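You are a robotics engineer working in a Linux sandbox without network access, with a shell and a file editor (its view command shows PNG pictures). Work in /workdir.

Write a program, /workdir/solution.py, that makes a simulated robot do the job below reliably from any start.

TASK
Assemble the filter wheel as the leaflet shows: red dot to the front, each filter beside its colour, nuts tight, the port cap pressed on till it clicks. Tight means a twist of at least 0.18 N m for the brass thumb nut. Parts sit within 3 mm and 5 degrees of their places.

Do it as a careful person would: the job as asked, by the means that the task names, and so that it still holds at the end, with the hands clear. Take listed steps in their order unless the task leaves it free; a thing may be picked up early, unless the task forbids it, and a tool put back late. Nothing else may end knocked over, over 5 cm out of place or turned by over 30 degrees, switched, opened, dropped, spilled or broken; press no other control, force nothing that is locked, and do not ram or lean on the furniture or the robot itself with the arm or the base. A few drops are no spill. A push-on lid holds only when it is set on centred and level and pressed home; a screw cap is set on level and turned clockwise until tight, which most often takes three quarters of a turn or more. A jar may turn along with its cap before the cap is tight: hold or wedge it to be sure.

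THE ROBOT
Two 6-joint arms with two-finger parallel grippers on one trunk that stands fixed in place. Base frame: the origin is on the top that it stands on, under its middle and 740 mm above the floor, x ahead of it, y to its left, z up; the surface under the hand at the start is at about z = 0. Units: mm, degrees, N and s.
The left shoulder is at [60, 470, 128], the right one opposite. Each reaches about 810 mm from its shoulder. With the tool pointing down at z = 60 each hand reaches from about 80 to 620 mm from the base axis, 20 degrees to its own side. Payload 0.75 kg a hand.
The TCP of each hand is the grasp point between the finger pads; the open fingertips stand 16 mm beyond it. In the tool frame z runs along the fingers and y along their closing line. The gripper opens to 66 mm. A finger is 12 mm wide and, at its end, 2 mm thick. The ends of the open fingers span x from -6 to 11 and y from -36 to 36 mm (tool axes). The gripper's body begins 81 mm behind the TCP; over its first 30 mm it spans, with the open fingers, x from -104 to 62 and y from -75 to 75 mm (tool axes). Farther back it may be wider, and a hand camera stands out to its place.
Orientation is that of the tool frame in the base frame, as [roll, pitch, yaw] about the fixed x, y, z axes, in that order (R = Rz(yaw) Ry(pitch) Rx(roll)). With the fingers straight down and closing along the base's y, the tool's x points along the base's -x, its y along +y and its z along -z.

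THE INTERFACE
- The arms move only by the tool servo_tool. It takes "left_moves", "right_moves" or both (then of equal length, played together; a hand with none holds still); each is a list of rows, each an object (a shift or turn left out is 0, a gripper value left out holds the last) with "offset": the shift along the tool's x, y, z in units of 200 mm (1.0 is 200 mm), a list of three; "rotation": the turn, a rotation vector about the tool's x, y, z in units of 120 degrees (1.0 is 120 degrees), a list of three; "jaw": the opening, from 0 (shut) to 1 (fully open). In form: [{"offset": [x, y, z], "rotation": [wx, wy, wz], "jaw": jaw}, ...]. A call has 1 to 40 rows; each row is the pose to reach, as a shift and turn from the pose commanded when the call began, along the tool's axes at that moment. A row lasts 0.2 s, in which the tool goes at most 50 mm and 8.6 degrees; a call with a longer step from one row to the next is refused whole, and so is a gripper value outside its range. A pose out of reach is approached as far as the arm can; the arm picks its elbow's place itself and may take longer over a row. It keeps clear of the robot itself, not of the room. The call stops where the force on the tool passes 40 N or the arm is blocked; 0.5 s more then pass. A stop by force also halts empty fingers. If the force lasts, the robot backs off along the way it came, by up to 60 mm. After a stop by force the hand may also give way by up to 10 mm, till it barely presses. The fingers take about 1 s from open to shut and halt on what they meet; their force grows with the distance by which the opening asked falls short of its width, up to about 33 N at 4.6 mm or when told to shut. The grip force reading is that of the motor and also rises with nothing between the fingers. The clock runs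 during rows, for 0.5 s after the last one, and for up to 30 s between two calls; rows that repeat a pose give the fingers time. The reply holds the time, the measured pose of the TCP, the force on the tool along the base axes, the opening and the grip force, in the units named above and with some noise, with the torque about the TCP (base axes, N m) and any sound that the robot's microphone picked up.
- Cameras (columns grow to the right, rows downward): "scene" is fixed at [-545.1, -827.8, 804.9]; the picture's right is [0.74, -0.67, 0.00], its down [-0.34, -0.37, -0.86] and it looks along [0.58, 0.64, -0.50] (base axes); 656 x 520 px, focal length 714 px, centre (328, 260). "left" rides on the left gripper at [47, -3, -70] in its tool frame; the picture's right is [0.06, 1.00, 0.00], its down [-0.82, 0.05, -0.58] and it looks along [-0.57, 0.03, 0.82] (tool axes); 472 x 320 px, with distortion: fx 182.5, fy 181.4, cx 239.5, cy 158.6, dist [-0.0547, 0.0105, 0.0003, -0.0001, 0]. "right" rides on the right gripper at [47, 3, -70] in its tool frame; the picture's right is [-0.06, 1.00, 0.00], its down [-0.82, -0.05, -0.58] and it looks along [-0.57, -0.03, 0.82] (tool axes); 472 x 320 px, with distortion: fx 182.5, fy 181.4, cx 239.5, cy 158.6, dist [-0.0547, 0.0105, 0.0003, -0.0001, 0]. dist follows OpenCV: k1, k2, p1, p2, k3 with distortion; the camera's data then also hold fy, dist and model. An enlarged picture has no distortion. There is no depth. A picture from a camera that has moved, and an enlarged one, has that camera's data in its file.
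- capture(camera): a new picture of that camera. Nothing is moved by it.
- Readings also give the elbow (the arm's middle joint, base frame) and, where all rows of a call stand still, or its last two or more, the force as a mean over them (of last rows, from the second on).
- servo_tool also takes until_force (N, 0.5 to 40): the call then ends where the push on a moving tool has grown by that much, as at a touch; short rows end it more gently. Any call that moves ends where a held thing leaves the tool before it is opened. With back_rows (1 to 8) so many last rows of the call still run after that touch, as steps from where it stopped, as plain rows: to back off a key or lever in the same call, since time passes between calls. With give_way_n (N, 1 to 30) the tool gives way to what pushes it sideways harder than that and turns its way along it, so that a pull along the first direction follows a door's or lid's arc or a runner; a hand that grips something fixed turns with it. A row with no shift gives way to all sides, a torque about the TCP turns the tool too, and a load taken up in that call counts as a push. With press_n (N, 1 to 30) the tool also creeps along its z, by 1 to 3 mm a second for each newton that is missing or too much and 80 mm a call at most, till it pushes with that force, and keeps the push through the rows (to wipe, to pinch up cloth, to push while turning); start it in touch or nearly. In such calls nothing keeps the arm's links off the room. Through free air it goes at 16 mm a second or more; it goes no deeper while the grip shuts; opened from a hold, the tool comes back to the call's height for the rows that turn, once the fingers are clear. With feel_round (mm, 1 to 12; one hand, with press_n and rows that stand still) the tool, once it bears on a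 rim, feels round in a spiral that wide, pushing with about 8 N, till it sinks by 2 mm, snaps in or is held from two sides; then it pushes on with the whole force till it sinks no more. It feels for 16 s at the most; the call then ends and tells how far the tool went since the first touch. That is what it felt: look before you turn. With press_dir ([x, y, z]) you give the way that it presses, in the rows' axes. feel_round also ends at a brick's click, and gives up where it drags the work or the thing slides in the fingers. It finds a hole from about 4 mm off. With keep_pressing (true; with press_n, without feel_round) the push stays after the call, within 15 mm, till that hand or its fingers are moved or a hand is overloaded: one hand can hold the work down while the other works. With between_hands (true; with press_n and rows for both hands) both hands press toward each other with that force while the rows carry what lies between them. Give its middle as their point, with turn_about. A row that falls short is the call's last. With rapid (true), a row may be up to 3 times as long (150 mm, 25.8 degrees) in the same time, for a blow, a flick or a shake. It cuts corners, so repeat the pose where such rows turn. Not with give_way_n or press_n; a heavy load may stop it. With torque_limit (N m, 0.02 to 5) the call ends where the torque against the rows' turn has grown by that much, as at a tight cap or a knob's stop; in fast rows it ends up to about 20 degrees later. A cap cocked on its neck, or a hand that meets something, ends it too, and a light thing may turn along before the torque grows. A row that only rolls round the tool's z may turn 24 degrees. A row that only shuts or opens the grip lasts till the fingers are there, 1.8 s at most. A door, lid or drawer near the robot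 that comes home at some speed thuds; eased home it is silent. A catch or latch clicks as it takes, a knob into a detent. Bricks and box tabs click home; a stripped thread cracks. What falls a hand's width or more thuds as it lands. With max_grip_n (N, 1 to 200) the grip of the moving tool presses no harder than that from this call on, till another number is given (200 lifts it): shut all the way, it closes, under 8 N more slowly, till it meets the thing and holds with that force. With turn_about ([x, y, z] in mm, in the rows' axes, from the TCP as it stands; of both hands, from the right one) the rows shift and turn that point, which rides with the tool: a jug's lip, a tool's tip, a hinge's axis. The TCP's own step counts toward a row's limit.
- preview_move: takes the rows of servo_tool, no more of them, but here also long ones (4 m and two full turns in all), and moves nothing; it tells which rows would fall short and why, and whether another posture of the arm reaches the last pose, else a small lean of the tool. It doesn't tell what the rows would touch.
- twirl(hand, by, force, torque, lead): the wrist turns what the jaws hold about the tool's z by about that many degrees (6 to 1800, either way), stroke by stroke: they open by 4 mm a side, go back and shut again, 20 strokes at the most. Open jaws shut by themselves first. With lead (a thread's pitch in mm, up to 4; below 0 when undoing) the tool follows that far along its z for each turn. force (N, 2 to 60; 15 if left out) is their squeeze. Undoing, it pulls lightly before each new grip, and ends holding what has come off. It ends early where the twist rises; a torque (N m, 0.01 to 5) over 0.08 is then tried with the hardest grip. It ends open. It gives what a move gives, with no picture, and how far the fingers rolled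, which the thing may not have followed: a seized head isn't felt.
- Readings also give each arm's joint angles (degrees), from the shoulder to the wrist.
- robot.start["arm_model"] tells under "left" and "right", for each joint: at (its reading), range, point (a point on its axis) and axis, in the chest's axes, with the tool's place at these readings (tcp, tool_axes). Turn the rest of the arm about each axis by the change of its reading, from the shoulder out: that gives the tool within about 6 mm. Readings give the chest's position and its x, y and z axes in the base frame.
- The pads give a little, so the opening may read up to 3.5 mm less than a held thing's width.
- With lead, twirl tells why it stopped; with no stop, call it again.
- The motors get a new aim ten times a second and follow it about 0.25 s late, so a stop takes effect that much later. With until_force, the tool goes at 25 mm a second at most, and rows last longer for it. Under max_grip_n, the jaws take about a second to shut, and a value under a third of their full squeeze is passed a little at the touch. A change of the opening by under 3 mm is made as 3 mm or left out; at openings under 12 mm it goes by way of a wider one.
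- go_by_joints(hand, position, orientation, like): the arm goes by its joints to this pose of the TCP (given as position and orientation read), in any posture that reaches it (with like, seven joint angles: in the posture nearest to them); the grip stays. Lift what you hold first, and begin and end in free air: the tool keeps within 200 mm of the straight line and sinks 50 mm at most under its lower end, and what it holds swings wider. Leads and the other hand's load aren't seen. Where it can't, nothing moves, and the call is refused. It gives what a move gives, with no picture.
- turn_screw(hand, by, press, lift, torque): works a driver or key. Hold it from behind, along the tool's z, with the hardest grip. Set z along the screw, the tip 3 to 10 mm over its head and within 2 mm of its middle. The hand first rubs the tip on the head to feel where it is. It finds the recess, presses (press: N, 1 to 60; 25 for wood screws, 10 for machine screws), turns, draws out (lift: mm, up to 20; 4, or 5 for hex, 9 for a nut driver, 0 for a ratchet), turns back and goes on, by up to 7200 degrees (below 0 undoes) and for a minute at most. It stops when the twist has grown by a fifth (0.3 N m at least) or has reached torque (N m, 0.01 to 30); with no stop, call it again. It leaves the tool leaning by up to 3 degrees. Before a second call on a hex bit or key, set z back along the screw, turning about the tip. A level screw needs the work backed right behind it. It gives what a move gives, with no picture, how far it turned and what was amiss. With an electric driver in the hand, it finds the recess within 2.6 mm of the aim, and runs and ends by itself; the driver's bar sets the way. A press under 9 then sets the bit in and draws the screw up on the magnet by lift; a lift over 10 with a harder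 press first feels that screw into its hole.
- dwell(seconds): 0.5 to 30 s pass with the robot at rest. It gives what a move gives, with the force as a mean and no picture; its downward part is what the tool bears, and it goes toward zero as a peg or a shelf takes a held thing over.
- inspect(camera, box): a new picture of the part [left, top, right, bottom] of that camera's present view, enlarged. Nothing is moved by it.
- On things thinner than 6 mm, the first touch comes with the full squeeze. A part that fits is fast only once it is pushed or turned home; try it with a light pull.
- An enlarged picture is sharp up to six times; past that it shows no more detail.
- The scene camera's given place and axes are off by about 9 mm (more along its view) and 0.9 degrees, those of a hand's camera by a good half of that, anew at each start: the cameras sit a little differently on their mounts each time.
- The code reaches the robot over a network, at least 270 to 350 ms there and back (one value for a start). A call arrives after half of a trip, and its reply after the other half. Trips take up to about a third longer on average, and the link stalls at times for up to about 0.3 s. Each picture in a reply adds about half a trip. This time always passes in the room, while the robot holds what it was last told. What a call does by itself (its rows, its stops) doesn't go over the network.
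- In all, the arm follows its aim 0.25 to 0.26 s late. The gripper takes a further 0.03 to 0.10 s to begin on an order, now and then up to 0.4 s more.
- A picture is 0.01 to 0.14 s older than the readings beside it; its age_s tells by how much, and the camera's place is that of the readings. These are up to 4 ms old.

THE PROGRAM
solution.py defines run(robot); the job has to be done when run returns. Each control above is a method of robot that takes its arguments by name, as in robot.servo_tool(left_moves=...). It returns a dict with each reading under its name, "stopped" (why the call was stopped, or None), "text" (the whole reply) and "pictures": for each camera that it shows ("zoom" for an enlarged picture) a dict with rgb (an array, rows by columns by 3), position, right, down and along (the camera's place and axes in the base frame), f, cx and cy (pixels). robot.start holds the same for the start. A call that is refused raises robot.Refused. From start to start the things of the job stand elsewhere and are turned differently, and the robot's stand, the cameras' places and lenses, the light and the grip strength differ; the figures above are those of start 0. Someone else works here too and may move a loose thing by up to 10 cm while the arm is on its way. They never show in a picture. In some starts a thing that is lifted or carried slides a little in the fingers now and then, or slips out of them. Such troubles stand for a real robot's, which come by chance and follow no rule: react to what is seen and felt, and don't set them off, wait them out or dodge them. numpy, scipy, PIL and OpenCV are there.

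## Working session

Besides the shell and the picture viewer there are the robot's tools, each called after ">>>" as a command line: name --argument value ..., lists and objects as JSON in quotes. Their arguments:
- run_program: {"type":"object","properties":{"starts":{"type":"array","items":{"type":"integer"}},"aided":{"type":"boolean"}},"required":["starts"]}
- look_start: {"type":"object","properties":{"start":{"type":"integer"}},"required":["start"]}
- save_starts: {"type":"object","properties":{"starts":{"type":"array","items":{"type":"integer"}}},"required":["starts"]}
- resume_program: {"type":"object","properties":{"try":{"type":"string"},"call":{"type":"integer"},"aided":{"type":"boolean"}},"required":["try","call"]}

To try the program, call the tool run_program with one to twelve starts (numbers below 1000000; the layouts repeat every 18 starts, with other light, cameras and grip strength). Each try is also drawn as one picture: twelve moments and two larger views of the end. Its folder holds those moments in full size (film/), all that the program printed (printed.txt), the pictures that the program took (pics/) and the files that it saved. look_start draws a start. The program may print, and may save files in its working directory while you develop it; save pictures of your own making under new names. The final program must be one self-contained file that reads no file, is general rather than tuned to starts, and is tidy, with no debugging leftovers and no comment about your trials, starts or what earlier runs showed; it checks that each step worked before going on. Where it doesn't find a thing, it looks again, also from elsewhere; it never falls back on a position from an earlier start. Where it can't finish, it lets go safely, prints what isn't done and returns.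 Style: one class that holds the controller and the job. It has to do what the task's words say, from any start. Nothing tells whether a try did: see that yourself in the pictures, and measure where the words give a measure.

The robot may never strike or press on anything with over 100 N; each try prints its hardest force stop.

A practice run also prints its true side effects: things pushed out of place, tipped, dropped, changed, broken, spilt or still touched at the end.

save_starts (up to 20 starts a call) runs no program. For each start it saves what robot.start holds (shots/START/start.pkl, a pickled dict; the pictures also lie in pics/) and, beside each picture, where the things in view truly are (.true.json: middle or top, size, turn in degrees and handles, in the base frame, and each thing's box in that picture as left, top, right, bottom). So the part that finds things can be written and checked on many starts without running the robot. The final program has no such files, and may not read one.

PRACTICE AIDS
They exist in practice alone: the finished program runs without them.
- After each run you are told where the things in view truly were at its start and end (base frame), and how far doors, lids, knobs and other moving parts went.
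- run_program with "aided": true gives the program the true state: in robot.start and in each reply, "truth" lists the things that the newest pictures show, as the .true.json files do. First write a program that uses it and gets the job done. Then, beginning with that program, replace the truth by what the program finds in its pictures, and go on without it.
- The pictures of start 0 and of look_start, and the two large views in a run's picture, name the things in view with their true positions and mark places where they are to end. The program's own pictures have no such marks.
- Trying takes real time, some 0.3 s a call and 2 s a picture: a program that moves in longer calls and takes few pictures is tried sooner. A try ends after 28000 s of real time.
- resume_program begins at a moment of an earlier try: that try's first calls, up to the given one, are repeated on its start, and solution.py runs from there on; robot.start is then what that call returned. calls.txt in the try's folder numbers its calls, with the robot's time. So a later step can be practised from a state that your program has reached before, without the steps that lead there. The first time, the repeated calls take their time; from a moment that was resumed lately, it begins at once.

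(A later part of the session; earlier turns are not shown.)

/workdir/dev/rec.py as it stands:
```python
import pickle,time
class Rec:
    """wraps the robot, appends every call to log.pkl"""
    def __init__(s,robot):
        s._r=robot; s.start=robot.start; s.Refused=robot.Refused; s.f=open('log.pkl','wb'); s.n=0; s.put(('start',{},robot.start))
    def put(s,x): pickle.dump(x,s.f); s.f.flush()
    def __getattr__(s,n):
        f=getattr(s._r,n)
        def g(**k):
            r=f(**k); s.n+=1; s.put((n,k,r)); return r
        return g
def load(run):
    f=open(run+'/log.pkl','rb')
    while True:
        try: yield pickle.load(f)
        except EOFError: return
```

>>> run_program --starts '[256,268,270,271,273,276,281,287,282,284]'

```text
start 256: the program ran to its end; ended at 1845 s after 971 calls; force stops 0; side effects: none; picture: runs/034_start256/film.png
truly, at the start (base frame, mm): thrust bush middle [400.0, -164.0, 5.0], turned 132.0 degrees; pocket wheel middle [225.0, -92.0, 11.0], turned -43.0 degrees; red filter cell middle [442.0, -47.0, 8.0], turned 81.0 degrees; orange filter cell middle [339.0, -368.0, 8.0], turned 153.0 degrees; yellow filter cell middle [121.0, -221.0, 8.0], turned -130.0 degrees; green filter cell middle [355.0, -42.0, 8.0], turned 26.0 degrees; teal filter cell middle [369.0, -264.0, 8.0], turned 15.0 degrees; blue filter cell middle [201.0, -248.0, 8.0], turned -100.0 degrees; purple filter cell middle [169.0, 29.0, 8.0], turned 88.0 degrees; grey filter cell middle [371.0, 166.0, 8.0], turned 161.0 degrees; clear wheel cover middle [235.0, 269.0, 13.0], turned -93.0 degrees; brass thumb nut middle [425.0, 166.0, 7.0], turned -38.0 degrees; brass thumb nut middle [358.0, 293.0, 7.0], turned -61.0 degrees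; brass thumb nut middle [454.0, 348.0, 7.0], turned -116.0 degrees; port cap middle [370.0, 360.0, 6.0], turned -59.0 degrees; filter wheel leaflet middle [599.0, 75.0, 133.0], turned -90.0 degrees
truly, at the end (base frame, mm): pocket wheel middle [305.0, 75.0, 47.0], turned -90.0 degrees; red filter cell middle [264.0, 75.0, 46.0], turned 47.0 degrees; orange filter cell middle [276.0, 45.0, 46.0], turned -180.0 degrees; yellow filter cell middle [306.0, 34.0, 46.0], turned 102.0 degrees; green filter cell middle [335.0, 46.0, 46.0], turned 58.0 degrees; teal filter cell middle [347.0, 75.0, 46.0], turned -22.0 degrees; blue filter cell middle [335.0, 105.0, 46.0], turned -22.0 degrees; purple filter cell middle [305.0, 117.0, 46.0], turned 168.0 degrees; grey filter cell middle [275.0, 105.0, 46.0], turned 142.0 degrees; clear wheel cover middle [307.0, 74.0, 75.0], turned -90.0 degrees; brass thumb nut middle [243.0, 13.0, 73.0], turned 5.0 degrees; brass thumb nut middle [243.0, 137.0, 73.0], turned -74.0 degrees; brass thumb nut middle [373.0, 75.0, 73.0], turned -169.0 degrees; port cap middle [263.0, 74.0, 75.0], turned -148.0 degrees; beam splitter head middle [310.0, 425.0, 21.0], turned -90.0 degrees; screen clip middle [225.0, 420.0, 13.0], turned -90.0 degrees
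The filter wheel is assembled.
15 cpu 87

start 268: the program ran to its end; ended at 1683 s after 919 calls; force stops 0; side effects: none; picture: runs/034_start268/film.png
truly, at the start (base frame, mm): thrust bush middle [289.0, -251.0, 5.0], turned 158.0 degrees; pocket wheel middle [261.0, -86.0, 11.0], turned 4.0 degrees; red filter cell middle [359.0, -86.0, 8.0], turned -158.0 degrees; orange filter cell middle [171.0, 41.0, 8.0], turned -101.0 degrees; yellow filter cell middle [466.0, -174.0, 8.0], turned -128.0 degrees; green filter cell middle [230.0, -203.0, 8.0], turned -97.0 degrees; teal filter cell middle [366.0, -303.0, 8.0], turned -123.0 degrees; blue filter cell middle [361.0, -143.0, 8.0], turned 94.0 degrees; purple filter cell middle [43.0, -95.0, 8.0], turned -173.0 degrees; grey filter cell middle [420.0, -117.0, 8.0], turned 116.0 degrees; clear wheel cover middle [238.0, 287.0, 13.0], turned -88.0 degrees; brass thumb nut middle [426.0, 211.0, 7.0], turned -43.0 degrees; brass thumb nut middle [359.0, 202.0, 7.0], turned -116.0 degrees; brass thumb nut middle [457.0, 358.0, 7.0], turned -18.0 degrees; port cap middle [393.0, 291.0, 6.0], turned -100.0 degrees; filter wheel leaflet middle [605.0, 103.0, 133.0], turned -90.0 degrees
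truly, at the end (base frame, mm): pocket wheel middle [305.0, 75.0, 47.0], turned -90.0 degrees; red filter cell middle [263.0, 75.0, 46.0], turned 168.0 degrees; orange filter cell middle [275.0, 45.0, 46.0], turned -15.0 degrees; yellow filter cell middle [304.0, 33.0, 46.0], turned -58.0 degrees; green filter cell middle [334.0, 45.0, 46.0], turned 62.0 degrees; teal filter cell middle [347.0, 74.0, 46.0], turned -147.0 degrees; blue filter cell middle [335.0, 104.0, 46.0], turned 144.0 degrees; purple filter cell middle [305.0, 116.0, 46.0], turned -144.0 degrees; grey filter cell middle [275.0, 105.0, 46.0], turned 102.0 degrees; clear wheel cover middle [307.0, 75.0, 75.0], turned -90.0 degrees; brass thumb nut middle [243.0, 137.0, 73.0], turned -93.0 degrees; brass thumb nut middle [373.0, 75.0, 73.0], turned -90.0 degrees; brass thumb nut middle [243.0, 13.0, 73.0], turned -110.0 degrees; port cap middle [263.0, 75.0, 75.0], turned 171.0 degrees; beam splitter head middle [310.0, 425.0, 21.0], turned -90.0 degrees; mirror head middle [396.0, 425.0, 23.0], turned -90.0 degrees
The filter wheel is assembled.
15 cpu 91

start 270: the program ran to its end; ended at 1762 s after 964 calls; force stops 0; side effects: none; picture: runs/034_start270/film.png
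truly, at the start (base frame, mm): thrust bush middle [86.0, 71.0, 5.0], turned 100.0 degrees; pocket wheel middle [311.0, -110.0, 11.0], turned -8.0 degrees; red filter cell middle [448.0, 153.0, 8.0], turned -43.0 degrees; orange filter cell middle [153.0, 42.0, 8.0], turned -167.0 degrees; yellow filter cell middle [384.0, -358.0, 8.0], turned 164.0 degrees; green filter cell middle [427.0, -34.0, 8.0], turned 69.0 degrees; teal filter cell middle [175.0, -139.0, 8.0], turned 147.0 degrees; blue filter cell middle [454.0, -117.0, 8.0], turned -176.0 degrees; purple filter cell middle [452.0, 19.0, 8.0], turned 36.0 degrees; grey filter cell middle [117.0, -210.0, 8.0], turned 13.0 degrees; clear wheel cover middle [165.0, 233.0, 13.0], turned 154.0 degrees; brass thumb nut middle [400.0, 187.0, 7.0], turned -99.0 degrees; brass thumb nut middle [349.0, 239.0, 7.0], turned -92.0 degrees; brass thumb nut middle [317.0, 374.0, 7.0], turned -89.0 degrees; port cap middle [381.0, 314.0, 6.0], turned -68.0 degrees; filter wheel leaflet middle [599.0, 75.0, 133.0], turned -90.0 degrees
truly, at the end (base frame, mm): pocket wheel middle [305.0, 75.0, 47.0], turned -90.0 degrees; red filter cell middle [263.0, 75.0, 46.0], turned -42.0 degrees; orange filter cell middle [276.0, 45.0, 46.0], turned 144.0 degrees; yellow filter cell middle [305.0, 33.0, 46.0], turned -124.0 degrees; green filter cell middle [335.0, 46.0, 46.0], turned -2.0 degrees; teal filter cell middle [347.0, 75.0, 46.0], turned 59.0 degrees; blue filter cell middle [335.0, 105.0, 46.0], turned -128.0 degrees; purple filter cell middle [305.0, 117.0, 46.0], turned 105.0 degrees; grey filter cell middle [276.0, 105.0, 46.0], turned -26.0 degrees; clear wheel cover middle [307.0, 74.0, 75.0], turned -90.0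 degrees; brass thumb nut middle [243.0, 137.0, 73.0], turned 157.0 degrees; brass thumb nut middle [373.0, 75.0, 73.0], turned -99.0 degrees; brass thumb nut middle [243.0, 13.0, 73.0], turned -91.0 degrees; port cap middle [263.0, 74.0, 75.0], turned 175.0 degrees; beam splitter head middle [310.0, 425.0, 21.0], turned -90.0 degrees; screen clip middle [225.0, 420.0, 13.0], turned -90.0 degrees
fitting the wheel: it has slipped out of the fingers
fitting the left nut: it has slipped out of the fingers
fitting the left nut: it has slipped out of the fingers
The filter wheel is assembled.
15 cpu 111

start 271: the program ran to its end; ended at 1843 s after 1017 calls; force stops 0; side effects: none; picture: runs/034_start271/film.png
truly, at the start (base frame, mm): thrust bush middle [466.0, 34.0, 5.0], turned -103.0 degrees; pocket wheel middle [248.0, -110.0, 11.0], turned 132.0 degrees; red filter cell middle [389.0, -86.0, 8.0], turned -80.0 degrees; orange filter cell middle [467.0, -166.0, 8.0], turned 99.0 degrees; yellow filter cell middle [131.0, -249.0, 8.0], turned 106.0 degrees; green filter cell middle [361.0, 170.0, 8.0], turned 172.0 degrees; teal filter cell middle [383.0, -192.0, 8.0], turned -151.0 degrees; blue filter cell middle [370.0, -266.0, 8.0], turned 175.0 degrees; purple filter cell middle [436.0, 169.0, 8.0], turned -116.0 degrees; grey filter cell middle [456.0, -237.0, 8.0], turned -118.0 degrees; clear wheel cover middle [138.0, 221.0, 13.0], turned 37.0 degrees; brass thumb nut middle [350.0, 283.0, 7.0], turned -98.0 degrees; brass thumb nut middle [390.0, 224.0, 7.0], turned -119.0 degrees; brass thumb nut middle [299.0, 269.0, 7.0], turned -89.0 degrees; port cap middle [356.0, 346.0, 6.0], turned -115.0 degrees; filter wheel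 leaflet middle [602.0, 64.0, 133.0], turned -91.0 degrees
truly, at the end (base frame, mm): pocket wheel middle [305.0, 75.0, 47.0], turned -90.0 degrees; red filter cell middle [264.0, 75.0, 46.0], turned -143.0 degrees; orange filter cell middle [276.0, 45.0, 46.0], turned 106.0 degrees; yellow filter cell middle [305.0, 33.0, 46.0], turned 66.0 degrees; green filter cell middle [335.0, 45.0, 46.0], turned 113.0 degrees; teal filter cell middle [347.0, 75.0, 46.0], turned -69.0 degrees; blue filter cell middle [335.0, 104.0, 46.0], turned 160.0 degrees; purple filter cell middle [305.0, 117.0, 46.0], turned -96.0 degrees; grey filter cell middle [275.0, 104.0, 46.0], turned 48.0 degrees; clear wheel cover middle [306.0, 75.0, 75.0], turned -90.0 degrees; brass thumb nut middle [243.0, 13.0, 73.0], turned 137.0 degrees; brass thumb nut middle [243.0, 137.0, 73.0], turned -89.0 degrees; brass thumb nut middle [373.0, 75.0, 73.0], turned -121.0 degrees; port cap middle [262.0, 75.0, 75.0], turned -134.0 degrees; beam splitter head middle [310.0, 425.0, 21.0], turned -90.0 degrees; screen clip middle [225.0, 420.0, 13.0], turned -90.0 degrees
fitting the orange cell: it does not go on its seat
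The filter wheel is assembled.
15 cpu 92

start 273: the program ran to its end; ended at 1775 s after 929 calls; force stops 0; side effects: none; picture: runs/034_start273/film.png
truly, at the start (base frame, mm): thrust bush middle [459.0, -274.0, 5.0], turned 119.0 degrees; pocket wheel middle [306.0, -140.0, 11.0], turned -75.0 degrees; red filter cell middle [156.0, 90.0, 8.0], turned -16.0 degrees; orange filter cell middle [186.0, -274.0, 8.0], turned 29.0 degrees; yellow filter cell middle [300.0, -341.0, 8.0], turned 7.0 degrees; green filter cell middle [389.0, -245.0, 8.0], turned -149.0 degrees; teal filter cell middle [553.0, -215.0, 8.0], turned -48.0 degrees; blue filter cell middle [442.0, -129.0, 8.0], turned 149.0 degrees; purple filter cell middle [453.0, 21.0, 8.0], turned 68.0 degrees; grey filter cell middle [452.0, 99.0, 8.0], turned 84.0 degrees; clear wheel cover middle [137.0, 241.0, 13.0], turned -167.0 degrees; brass thumb nut middle [283.0, 179.0, 7.0], turned -7.0 degrees; brass thumb nut middle [270.0, 295.0, 7.0], turned 41.0 degrees; brass thumb nut middle [418.0, 367.0, 7.0], turned -75.0 degrees; port cap middle [428.0, 230.0, 6.0], turned -118.0 degrees; filter wheel leaflet middle [599.0, 75.0, 133.0], turned -90.0 degrees
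truly, at the end (base frame, mm): pocket wheel middle [305.0, 75.0, 47.0], turned -90.0 degrees; red filter cell middle [264.0, 75.0, 46.0], turned -38.0 degrees; orange filter cell middle [276.0, 46.0, 46.0], turned -11.0 degrees; yellow filter cell middle [305.0, 33.0, 46.0], turned -142.0 degrees; green filter cell middle [334.0, 45.0, 46.0], turned -126.0 degrees; teal filter cell middle [347.0, 74.0, 46.0], turned -26.0 degrees; blue filter cell middle [336.0, 104.0, 46.0], turned 126.0 degrees; purple filter cell middle [306.0, 117.0, 46.0], turned 126.0 degrees; grey filter cell middle [276.0, 105.0, 46.0], turned -156.0 degrees; clear wheel cover middle [307.0, 75.0, 75.0], turned -90.0 degrees; brass thumb nut middle [243.0, 13.0, 73.0], turned 0.0 degrees; brass thumb nut middle [243.0, 137.0, 73.0], turned 60.0 degrees; brass thumb nut middle [373.0, 75.0, 73.0], turned -66.0 degrees; port cap middle [263.0, 75.0, 75.0], turned -166.0 degrees; beam splitter head middle [310.0, 425.0, 21.0], turned -90.0 degrees; screen clip middle [225.0, 420.0, 13.0], turned -90.0 degrees
The filter wheel is assembled.
15 cpu 93

start 276: the program ran to its end; ended at 1708 s after 951 calls; force stops 0; side effects: none; picture: runs/034_start276/film.png
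truly, at the start (base frame, mm): thrust bush middle [318.0, -403.0, 5.0], turned 159.0 degrees; pocket wheel middle [289.0, -253.0, 11.0], turned -165.0 degrees; red filter cell middle [446.0, -291.0, 8.0], turned -171.0 degrees; orange filter cell middle [87.0, -238.0, 8.0], turned -10.0 degrees; yellow filter cell middle [400.0, -288.0, 8.0], turned -179.0 degrees; green filter cell middle [271.0, -395.0, 8.0], turned 148.0 degrees; teal filter cell middle [87.0, -161.0, 8.0], turned 173.0 degrees; blue filter cell middle [442.0, -105.0, 8.0], turned 37.0 degrees; purple filter cell middle [432.0, -28.0, 8.0], turned 21.0 degrees; grey filter cell middle [170.0, -137.0, 8.0], turned -96.0 degrees; clear wheel cover middle [167.0, 178.0, 13.0], turned -105.0 degrees; brass thumb nut middle [415.0, 72.0, 7.0], turned 13.0 degrees; brass thumb nut middle [363.0, 154.0, 7.0], turned -117.0 degrees; brass thumb nut middle [349.0, 269.0, 7.0], turned -104.0 degrees; port cap middle [447.0, 173.0, 6.0], turned -63.0 degrees; mirror head middle [396.0, 405.0, 23.0], turned -90.0 degrees
truly, at the end (base frame, mm): pocket wheel middle [305.0, -25.0, 47.0], turned -90.0 degrees; orange filter cell middle [275.0, -55.0, 46.0], turned -50.0 degrees; yellow filter cell middle [305.0, -67.0, 46.0], turned -138.0 degrees; green filter cell middle [335.0, -55.0, 46.0], turned -101.0 degrees; teal filter cell middle [347.0, -25.0, 46.0], turned -150.0 degrees; blue filter cell middle [334.0, 4.0, 46.0], turned 115.0 degrees; purple filter cell middle [304.0, 17.0, 46.0], turned 75.0 degrees; grey filter cell middle [275.0, 4.0, 46.0], turned 171.0 degrees; clear wheel cover middle [306.0, -24.0, 75.0], turned -90.0 degrees; brass thumb nut middle [243.0, 37.0, 73.0], turned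 61.0 degrees; brass thumb nut middle [373.0, -25.0, 73.0], turned 69.0 degrees; brass thumb nut middle [243.0, -87.0, 73.0], turned 150.0 degrees; port cap middle [262.0, -24.0, 75.0], turned -44.0 degrees; diode laser head middle [224.0, 405.0, 21.0], turned -90.0 degrees; beam splitter head middle [310.0, 405.0, 21.0], turned -90.0 degrees; beam splitter head middle [310.0, 325.0, 21.0], turned -90.0 degrees
fitting the grey cell: the fingers have not got it
The filter wheel is assembled.
15 cpu 84

start 281: the program ran to its end; ended at 1774 s after 991 calls; force stops 0; side effects: none; picture: runs/034_start281/film.png
truly, at the start (base frame, mm): thrust bush middle [396.0, -178.0, 5.0], turned 179.0 degrees; pocket wheel middle [186.0, -110.0, 11.0], turned -20.0 degrees; red filter cell middle [409.0, -103.0, 8.0], turned -114.0 degrees; orange filter cell middle [442.0, -197.0, 8.0], turned -178.0 degrees; yellow filter cell middle [297.0, -107.0, 8.0], turned -142.0 degrees; green filter cell middle [182.0, 97.0, 8.0], turned 83.0 degrees; teal filter cell middle [305.0, -213.0, 8.0], turned 170.0 degrees; blue filter cell middle [445.0, -25.0, 8.0], turned 161.0 degrees; purple filter cell middle [502.0, -236.0, 8.0], turned 153.0 degrees; grey filter cell middle [106.0, 80.0, 8.0], turned -147.0 degrees; clear wheel cover middle [169.0, 232.0, 13.0], turned -37.0 degrees; brass thumb nut middle [416.0, 163.0, 7.0], turned 83.0 degrees; brass thumb nut middle [310.0, 247.0, 7.0], turned -68.0 degrees; brass thumb nut middle [395.0, 294.0, 7.0], turned -86.0 degrees; port cap middle [364.0, 232.0, 6.0], turned -105.0 degrees; filter wheel leaflet middle [600.0, 76.0, 133.0], turned -90.0 degrees
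truly, at the end (base frame, mm): pocket wheel middle [305.0, 75.0, 47.0], turned -90.0 degrees; red filter cell middle [263.0, 75.0, 46.0], turned -70.0 degrees; orange filter cell middle [276.0, 45.0, 46.0], turned -32.0 degrees; yellow filter cell middle [305.0, 33.0, 46.0], turned -112.0 degrees; green filter cell middle [335.0, 46.0, 46.0], turned 53.0 degrees; teal filter cell middle [347.0, 75.0, 46.0], turned -62.0 degrees; blue filter cell middle [335.0, 105.0, 46.0], turned 162.0 degrees; purple filter cell middle [305.0, 117.0, 46.0], turned -102.0 degrees; grey filter cell middle [275.0, 105.0, 46.0], turned 174.0 degrees; clear wheel cover middle [306.0, 76.0, 75.0], turned -90.0 degrees; brass thumb nut middle [243.0, 13.0, 73.0], turned 124.0 degrees; brass thumb nut middle [373.0, 75.0, 73.0], turned -91.0 degrees; brass thumb nut middle [243.0, 137.0, 73.0], turned -66.0 degrees; port cap middle [262.0, 76.0, 75.0], turned -96.0 degrees; beam splitter head middle [310.0, 425.0, 21.0], turned -90.0 degrees; screen clip middle [225.0, 420.0, 13.0], turned -90.0 degrees
The filter wheel is assembled.
15 cpu 102

start 287: the program ran to its end; ended at 1776 s after 985 calls; force stops 0; side effects: none; picture: runs/034_start287/film.png
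truly, at the start (base frame, mm): thrust bush middle [430.0, 81.0, 5.0], turned 72.0 degrees; pocket wheel middle [151.0, -53.0, 11.0], turned -21.0 degrees; red filter cell middle [314.0, -357.0, 8.0], turned 102.0 degrees; orange filter cell middle [366.0, -108.0, 8.0], turned 43.0 degrees; yellow filter cell middle [232.0, -260.0, 8.0], turned -81.0 degrees; green filter cell middle [385.0, -54.0, 8.0], turned -63.0 degrees; teal filter cell middle [382.0, -304.0, 8.0], turned 98.0 degrees; blue filter cell middle [326.0, -171.0, 8.0], turned -162.0 degrees; purple filter cell middle [466.0, -189.0, 8.0], turned 140.0 degrees; grey filter cell middle [465.0, -95.0, 8.0], turned 23.0 degrees; clear wheel cover middle [106.0, 218.0, 13.0], turned 58.0 degrees; brass thumb nut middle [453.0, 127.0, 7.0], turned -99.0 degrees; brass thumb nut middle [347.0, 318.0, 7.0], turned -104.0 degrees; brass thumb nut middle [455.0, 218.0, 7.0], turned -106.0 degrees; port cap middle [371.0, 239.0, 6.0], turned -87.0 degrees; filter wheel leaflet middle [599.0, 75.0, 133.0], turned -90.0 degrees
truly, at the end (base frame, mm): pocket wheel middle [305.0, 75.0, 47.0], turned -90.0 degrees; red filter cell middle [264.0, 74.0, 46.0], turned 171.0 degrees; orange filter cell middle [276.0, 45.0, 46.0], turned 12.0 degrees; yellow filter cell middle [305.0, 33.0, 46.0], turned -167.0 degrees; green filter cell middle [335.0, 45.0, 46.0], turned 84.0 degrees; teal filter cell middle [347.0, 75.0, 46.0], turned -6.0 degrees; blue filter cell middle [335.0, 104.0, 46.0], turned -67.0 degrees; purple filter cell middle [305.0, 116.0, 46.0], turned -111.0 degrees; grey filter cell middle [276.0, 104.0, 46.0], turned -70.0 degrees; clear wheel cover middle [306.0, 76.0, 75.0], turned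 -90.0 degrees; brass thumb nut middle [373.0, 75.0, 73.0], turned -34.0 degrees; brass thumb nut middle [243.0, 137.0, 73.0], turned -137.0 degrees; brass thumb nut middle [243.0, 13.0, 73.0], turned 170.0 degrees; port cap middle [262.0, 76.0, 75.0], turned -145.0 degrees; diode laser head middle [224.0, 505.0, 21.0], turned -90.0 degrees; mirror head middle [396.0, 425.0, 23.0], turned -90.0 degrees
The filter wheel is assembled.
15 cpu 108

start 282: the program ran to its end; ended at 1694 s after 912 calls; force stops 0; side effects: none; picture: runs/034_start282/film.png
truly, at the start (base frame, mm): thrust bush middle [443.0, -183.0, 5.0], turned 15.0 degrees; pocket wheel middle [206.0, -218.0, 11.0], turned -168.0 degrees; red filter cell middle [523.0, -455.0, 8.0], turned 67.0 degrees; orange filter cell middle [563.0, -341.0, 8.0], turned 84.0 degrees; yellow filter cell middle [345.0, -198.0, 8.0], turned 4.0 degrees; green filter cell middle [325.0, -321.0, 8.0], turned 131.0 degrees; teal filter cell middle [249.0, -323.0, 8.0], turned 114.0 degrees; blue filter cell middle [429.0, -51.0, 8.0], turned -38.0 degrees; purple filter cell middle [404.0, -251.0, 8.0], turned -83.0 degrees; grey filter cell middle [137.0, -58.0, 8.0], turned -173.0 degrees; clear wheel cover middle [229.0, 100.0, 13.0], turned -49.0 degrees; brass thumb nut middle [399.0, 81.0, 7.0], turned -30.0 degrees; brass thumb nut middle [412.0, 135.0, 7.0], turned 4.0 degrees; brass thumb nut middle [497.0, 176.0, 7.0], turned -69.0 degrees; port cap middle [465.0, 90.0, 6.0], turned -98.0 degrees; mirror head middle [396.0, 355.0, 23.0], turned -90.0 degrees
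truly, at the end (base frame, mm): pocket wheel middle [305.0, -75.0, 47.0], turned -90.0 degrees; red filter cell middle [263.0, -75.0, 46.0], turned 105.0 degrees; orange filter cell middle [275.0, -105.0, 46.0], turned -37.0 degrees; yellow filter cell middle [305.0, -117.0, 46.0], turned 12.0 degrees; green filter cell middle [334.0, -104.0, 46.0], turned 139.0 degrees; teal filter cell middle [346.0, -75.0, 46.0], turned 95.0 degrees; blue filter cell middle [334.0, -45.0, 46.0], turned 41.0 degrees; purple filter cell middle [305.0, -33.0, 46.0], turned -84.0 degrees; grey filter cell middle [275.0, -45.0, 46.0], turned -173.0 degrees; clear wheel cover middle [306.0, -76.0, 75.0], turned -90.0 degrees; brass thumb nut middle [243.0, -137.0, 73.0], turned 9.0 degrees; brass thumb nut middle [373.0, -75.0, 73.0], turned 48.0 degrees; brass thumb nut middle [243.0, -13.0, 73.0], turned 150.0 degrees; port cap middle [262.0, -76.0, 75.0], turned 79.0 degrees; diode laser head middle [224.0, 355.0, 21.0], turned -90.0 degrees; beam splitter head middle [310.0, 355.0, 21.0], turned -90.0 degrees
fitting the back nut: it does not go on its seat
The filter wheel is assembled.
15 cpu 93

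start 284: the program ran to its end; ended at 1908 s after 993 calls; force stops 0; side effects: none; picture: runs/034_start284/film.png
truly, at the start (base frame, mm): thrust bush middle [156.0, 68.0, 5.0], turned 72.0 degrees; pocket wheel middle [200.0, -101.0, 11.0], turned -58.0 degrees; red filter cell middle [372.0, -167.0, 8.0], turned 134.0 degrees; orange filter cell middle [408.0, -282.0, 8.0], turned -35.0 degrees; green filter cell middle [353.0, -222.0, 8.0], turned 163.0 degrees; teal filter cell middle [428.0, -70.0, 8.0], turned 52.0 degrees; blue filter cell middle [485.0, -228.0, 8.0], turned 117.0 degrees; purple filter cell middle [419.0, 71.0, 8.0], turned -47.0 degrees; grey filter cell middle [250.0, -249.0, 8.0], turned 178.0 degrees; clear wheel cover middle [257.0, 290.0, 13.0], turned 5.0 degrees; brass thumb nut middle [456.0, 207.0, 7.0], turned -117.0 degrees; brass thumb nut middle [418.0, 275.0, 7.0], turned -92.0 degrees; brass thumb nut middle [374.0, 216.0, 7.0], turned 117.0 degrees; port cap middle [424.0, 326.0, 6.0], turned -88.0 degrees; filter wheel leaflet middle [600.0, 77.0, 133.0], turned -90.0 degrees; beam splitter head middle [310.0, 425.0, 21.0], turned -90.0 degrees
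truly, at the end (base frame, mm): pocket wheel middle [305.0, 75.0, 47.0], turned -90.0 degrees; red filter cell middle [263.0, 75.0, 46.0], turned -156.0 degrees; orange filter cell middle [276.0, 45.0, 46.0], turned 5.0 degrees; yellow filter cell middle [305.0, 33.0, 46.0], turned -47.0 degrees; green filter cell middle [334.0, 46.0, 46.0], turned 169.0 degrees; teal filter cell middle [347.0, 75.0, 46.0], turned 86.0 degrees; blue filter cell middle [334.0, 105.0, 46.0], turned -81.0 degrees; purple filter cell middle [305.0, 117.0, 46.0], turned 152.0 degrees; grey filter cell middle [275.0, 104.0, 46.0], turned 133.0 degrees; clear wheel cover middle [306.0, 75.0, 75.0], turned -90.0 degrees; brass thumb nut middle [243.0, 13.0, 73.0], turned -88.0 degrees; brass thumb nut middle [243.0, 137.0, 73.0], turned -79.0 degrees; brass thumb nut middle [373.0, 75.0, 73.0], turned 122.0 degrees; port cap middle [262.0, 75.0, 75.0], turned -66.0 degrees; beam splitter head middle [310.0, 425.0, 21.0], turned -90.0 degrees; screen clip middle [225.0, 420.0, 13.0], turned -90.0 degrees
fitting the wheel: the fingers have not got it
The filter wheel is assembled.
15 cpu 102
```

```bash
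cd /workdir && python /tmp/c.py 034 | cut -c1-110; echo; awk '/==== fitting the orange/{f=1} /==== fitting the yellow/{f=0} f' runs/034_start271/dbg.txt | grep -vE "arrive|previews" | tail -26 | cut -c1-150; echo; awk '/==== fitting the back/{f=1} /==== fitting the port/{f=0} f' runs/034_start282/dbg.txt | grep -vE "arrive|previews|roll" | cut -c1-150; echo;  awk '/==== fitting the red/{f=1} /==== fitting the orange/{f=0} f' runs/034_start276/dbg.txt | tail -2
```

```text
[257 t444] held [0.91, 0.86] [ 0.   -0.02 -0.15] lean 0.25 0.13 [ 1.64 -0.17 24.47]
[258 t444] carrier wheel [0.47, 0.34] [0. 0. 0. 0.] 7.76
[261 t452] line 2 [-0.52  0.27 -7.34  0.3  -0.45 -0.04]
[263 t456] lower False 2 [ 0.48 -0.13 -3.96  0.5  -0.66 -0.09] [ 2.5  7.5 10.7] 
[269 t462] held [0.95, 0.98] [-0.    0.   -0.04] lean 0.13 -0.07 [ 1.63 -0.17 24.44]
[270 t462] carrier wheel [0.38, 0.28] [0. 0. 0. 0.] 7.76
[274 t474] line 3 [-0.95 -0.24 -7.63  0.03 -0.75  0.16]
[276 t478] lower False 2 [-0.26 -0.06 -4.35 -0.06 -0.25  0.19] [ 3.1  7.1 11.4] 
[277 t479] PRINT fitting the orange cell: it does not go on its seat right [283.99  47.09  66.44] 23.70
[280 t482] held [0.92, 0.91] [-0.06 -0.01  0.02] lean -0.07 -0.17 [ 1.58 -0.18 24.45]
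[280 t482] free [244.5 -40.   24.5  66.8 179.8]
[294 t503] examine orange cell right [244.47 -40.05] [1.0] [244.4 -39.8  -0.5  -0.    0.3]
[305 t521] picked right [246.1 -38.   23.7  45.  180. ] 23.70 grip 32.80
[308 t526] held [0.96, 0.87] [ 0.25 -0.11 -0.47] lean 0.31 0.33 [ 3.48 -0.17 24.28]
[309 t526] carrier wheel [0.44, 0.36] [0. 0. 0. 0.] 7.76
[318 t555] line 8 [-1.56 -0.05 -7.93  0.36 -0.85  0.03]
[320 t558] lower False 2 [-2.03 -0.38 -4.36  0.46 -1.05  0.08] [ 2.6  7.5 10.3] 
[326 t565] held [0.92, 0.87] [-0.05 -0.01  0.11] lean 0.33 0.40 [ 3.43 -0.18 24.39]
[327 t565] carrier wheel [0.47, 0.35] [0. 0. 0. 0.] 7.76
[334 t586] line 6 [-0.7   0.1  -5.62  0.18 -0.78 -0.15]
[337 t591] lower False 3 [-0.09 -0.35 -4.25  0.48 -0.99 -0.01] [ 2.1  6.6 10.9] 
[343 t597] held [0.98, 0.87] [ 0.07 -0.02 -0.17] lean 0.40 0.34 [ 3.5  -0.2  24.22]
[344 t597] carrier wheel [0.8] [ 0.46  0.04  0.22 -7.33] 0.43
[347 t605] line 2 [-1.14 -0.2  -5.76  0.35 -0.88  0.09]
[349 t608] lower True 2 [-0.35  0.57 -3.15  0.54 -0.87  0.23] [ 2.6  6.2 10.9] 
[354 t614] check [0.97, 0.97] [-0.03  0.58 -0.28 -0.03  0.04  0.  ]

[680 t1246] ==== fitting the back nut
[687 t1261] examine back nut left [414. 132.] [0.92, 0.43] [413.8 132.3   1.9  -0.    0.3]
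[694 t1272] picked left [414.5 129.9  21.9 -75.  180. ] 24.50 grip 33.20
[695 t1272] held [0.85, 0.84] [-0.39  0.14  0.84] lean 0.03 0.05 [ 2.58  0.13 19.26]
[695 t1272] free [232.9  51.8  19.3 -67.5 179.9]
[710 t1301] examine back nut right [232.25  55.  ] [0.95, 0.55] [232.   54.7  -0.7  -0.    0.2]
[718 t1314] picked right [233.2  56.9  19.3  60.  180. ] 24.50 grip 32.50
[720 t1317] held [0.9, 0.92] [-0.09 -0.02 -0.49] lean 0.21 0.22 [ 0.65 -0.05 18.15]
[721 t1317] carrier base [0.8] [ 0.44  0.15  0.23 -0.09] -0.41
[727 t1336] line 5 [ -1.38   0.15 -11.65  -0.29  -1.36   0.09]
[729 t1339] lower False 2 [-1.39  0.01 -9.01 -0.48 -0.96  0.28] [ 2.4  1.7 11.9] 
[734 t1344] held [0.7, 0.93] [ 0.47  0.06 -0.06] lean 0.22 2.98 [ 1.12  0.01 18.09]
[735 t1344] carrier base [0.8] [-0.15 -0.12 -0.12  0.01] -0.40
[738 t1352] line 2 [-0.97  0.29 -7.91  0.01 -1.14  0.09]
[739 t1354] lower False 1 [ -0.9   -0.14 -14.68   0.01  -1.04   0.08] [1.2 0.1 3. ] 
[743 t1358] held [0.93, 0.95] [ 0.    0.01 -0.02] lean 2.98 2.99 [ 1.13  0.02 18.08]
[744 t1358] carrier base [0.81] [ 0.15 -0.03  0.26  0.01] -0.39
[748 t1369] line 3 [-0.7  -0.41 -8.38  0.01 -1.02  0.1 ]
[750 t1373] lower False 2 [-2.   -0.59 -9.58  0.12 -0.63  0.09] [-0.5  0.4 10.5] 
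[751 t1374] PRINT fitting the back nut: it does not go on its seat right [375.22 -77.19  93.72] 24.20
[754 t1377] held [0.93, 0.95] [-0.06  0.    0.05] lean 2.99 3.01 [ 1.07  0.02 18.13]
[754 t1377] free [ 424.1 -233.6   18.3   33.   177. ]
[768 t1398] examine back nut right [ 424.7  -233.19] [0.83, 0.4] [ 424.7 -233.4   -0.1    0.     0.3]
[779 t1417] picked right [ 426.9 -234.7   19.9  -30.   180. ] 24.80 grip 32.90
[781 t1422] held [0.85, 0.9] [-0.4  -0.07 -0.14] lean -0.19 -0.19 [ 1.86 -0.13 19.13]
[782 t1422] carrier base [0.84] [-0.06 -0.13 -0.19 -0.03] -0.42
[784 t1426] line 1 [-0.2  -0.01 -7.88 -0.08 -0.67  0.09]
[786 t1430] lower True 2 [ 0.02  0.15 -6.45 -0.07 -0.07 -0.01] [2.2 3.3 2.2] 
[791 t1435] check [0.9, 0.84] [-0.28 -0.21  6.74 -0.01 -0.01  0.  ]
[850 t1583] check [0.88, 0.85] [ 0.27  0.24  1.29  0.03 -0.04 -0.  ]

[188 t324] lower True 2 [ 0.24 -0.24  0.7   0.12 -0.24 -0.02] [0.4 2.9 5.7] 
[193 t329] check [0.91, 0.93] [ 0.35 -0.09 -0.12 -0.02  0.02  0.  ]Traceback (most recent call last):
  File "/tmp/c.py", line 20, in <module>
    h,J.reading=R[n]; goal=J.tool(h)@S.invert(S.frame(d[:3],d[3:])); lev=S.yawed(J.outward(h,goal[:3,3]),goal[:3,3])
                ~^^^
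KeyError: 178
```

```bash
cd /workdir && sed -i 's/        h,J.reading=R\[n\];/        h,J.reading=R.get(n) or R[n-1];/' /tmp/c.py && python /tmp/c.py 034 | cut -c1-110; awk '/==== fitting the red/{f=1} /==== fitting the yellow/{f=0} f' runs/034_start271/dbg.txt | grep -vE "arrive|previews" | head -18 | cut -c1-130; ls runs/034_start271/fit_2[3-7]*carrier* runs/034_start271/fit_3[0-4]*carrier*; python - <<'E'
import cv2,glob,numpy as np
fs=sorted(glob.glob('/workdir/runs/034_start271/fit_2[3-7]*carrier*')+glob.glob('/workdir/runs/034_start271/fit_3[0-4]*carrier*'))
fs=[fs[0],fs[1],fs[-2],fs[-1]]
ims=[cv2.resize(cv2.imread(f),(708,480)) for f in fs]
cv2.imwrite('/tmp/o.png',np.vstack([np.hstack(ims[:2]),np.hstack(ims[2:])]))
E
```

```text
bush 11
   radial   -1..-0.6: n   2 short   0  end radial -0.1  tang of short []
   radial -0.6..-0.3: n   2 short   1  end radial 0.0  tang of short [-0.1]
   radial -0.3..   0: n   6 short   0  end radial 0.2  tang of short []
   radial    0.. 0.3: n   1 short   0  end radial -0.1  tang of short []
wheel 10
   radial   -9..  -1: n   1 short   0  end radial -0.4  tang of short []
   radial   -1..-0.6: n   4 short   0  end radial 0.0  tang of short []
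   radial -0.6..-0.3: n   4 short   1  end radial 0.2  tang of short [-0.3]
   radial    0.. 0.3: n   1 short   0  end radial -0.2  tang of short []
cell 88
   radial   -9..  -1: n  25 short   1  end radial -0.7  tang of short [-1.9]
   radial   -1..-0.6: n  16 short   2  end radial -0.2  tang of short [ 0.1 -0. ]
   radial -0.6..-0.3: n  14 short   2  end radial 0.1  tang of short [-0.1 -0.6]
   radial -0.3..   0: n  11 short   1  end radial 0.3  tang of short [0.]
   radial    0.. 0.3: n  11 short   2  end radial 0.6  tang of short [-0.6 -0.6]
   radial  0.3.. 0.6: n   5 short   2  end radial 0.6  tang of short [-0.4 -0.7]
   radial  0.6..   9: n   6 short   5  end radial 1.8  tang of short [-0.1  0.5  0.2  0.1 -0.1]
cover 10
   radial   -9..  -1: n   1 short   0  end radial -1.4  tang of short []
   radial   -1..-0.6: n   1 short   0  end radial -1.1  tang of short []
   radial -0.6..-0.3: n   4 short   0  end radial -0.6  tang of short []
   radial -0.3..   0: n   4 short   0  end radial 0.1  tang of short []
nut 34
   radial   -9..  -1: n   4 short   0  end radial -0.1  tang of short []
   radial   -1..-0.6: n   7 short   0  end radial -0.0  tang of short []
   radial -0.6..-0.3: n   8 short   0  end radial -0.1  tang of short []
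   radial -0.3..   0: n   8 short   0  end radial 0.1  tang of short []
   radial    0.. 0.3: n   3 short   1  end radial 0.4  tang of short [-0.]
   radial  0.3.. 0.6: n   1 short   1  end radial 0.0  tang of short [-0.1]
   radial  0.6..   9: n   3 short   2  end radial 1.2  tang of short [ 0.7 -0.6]
cap 10
   radial   -9..  -1: n   2 short   0  end radial -0.6  tang of short []
   radial   -1..-0.6: n   3 short   0  end radial 0.2  tang of short []
   radial -0.6..-0.3: n   2 short   0  end radial -0.2  tang of short []
   radial -0.3..   0: n   2 short   0  end radial 0.1  tang of short []
   radial    0.. 0.3: n   1 short   0  end radial 0.3  tang of short []
[168 t287] ==== fitting the red cell
[175 t301] examine red cell right [394. -82.] [0.94] [394.7 -81.6  -0.8   0.    0.1]
[186 t320] picked right [394.7 -79.1  23.4  90.  180. ] 23.70 grip 32.90
[187 t320] held [0.98, 0.98] [ 0.02 -0.15 -0.64] lean 0.15 0.13 [ 2.67 -0.14 24.53]
[187 t320] free [244.9 -51.1  24.5  66.2 179.9]
[202 t347] examine red cell left [244.74 -52.81] [0.98] [244.9 -53.5  -1.2   0.    0.1]
[209 t359] picked left [246.7 -55.3  23.  -45.  180. ] 23.70 grip 32.50
[212 t364] held [0.94, 0.93] [ 0.06  0.07 -0.21] lean -0.37 -0.30 [ 1.    0.07 21.5 ]
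[213 t364] carrier wheel [0.93] [-0.03  0.08 -0.07 -0.06] 1.22
[217 t375] line 3 [ -1.28   0.85 -11.66  -0.34  -1.08  -0.2 ]
[219 t379] lower True 2 [-0.06  0.27  0.43  0.12 -0.01 -0.28] [0.1 0.5 2.9] 
[224 t384] check [0.98, 0.99] [-0.08 -0.5  -0.47  0.04  0.02  0.  ]
[224 t384] ==== fitting the orange cell
[231 t397] examine orange cell right [ 472. -162.] [0.98] [ 473.1 -160.8   -0.3   -0.     0.2]
[238 t408] picked right [ 473.1 -158.3   23.9   90.   180. ] 23.70 grip 32.30
[241 t414] held [0.95, 0.83] [ 0.25 -0.12 -0.33] lean 0.24 0.25 [ 1.63 -0.16 24.63]
[242 t414] carrier wheel [0.52, 0.37] [ 0.02 -0.27 -0.25  6.55] 7.76
[248 t433] line 5 [-1.18 -0.59 -6.47  0.04 -0.74 -0.21]
runs/034_start271/fit_242_sight_carrier.png
runs/034_start271/fit_258_sight_carrier.png
runs/034_start271/fit_270_sight_carrier.png
runs/034_start271/fit_309_sight_carrier.png
runs/034_start271/fit_327_sight_carrier.png
runs/034_start271/fit_344_sight_carrier.png
```

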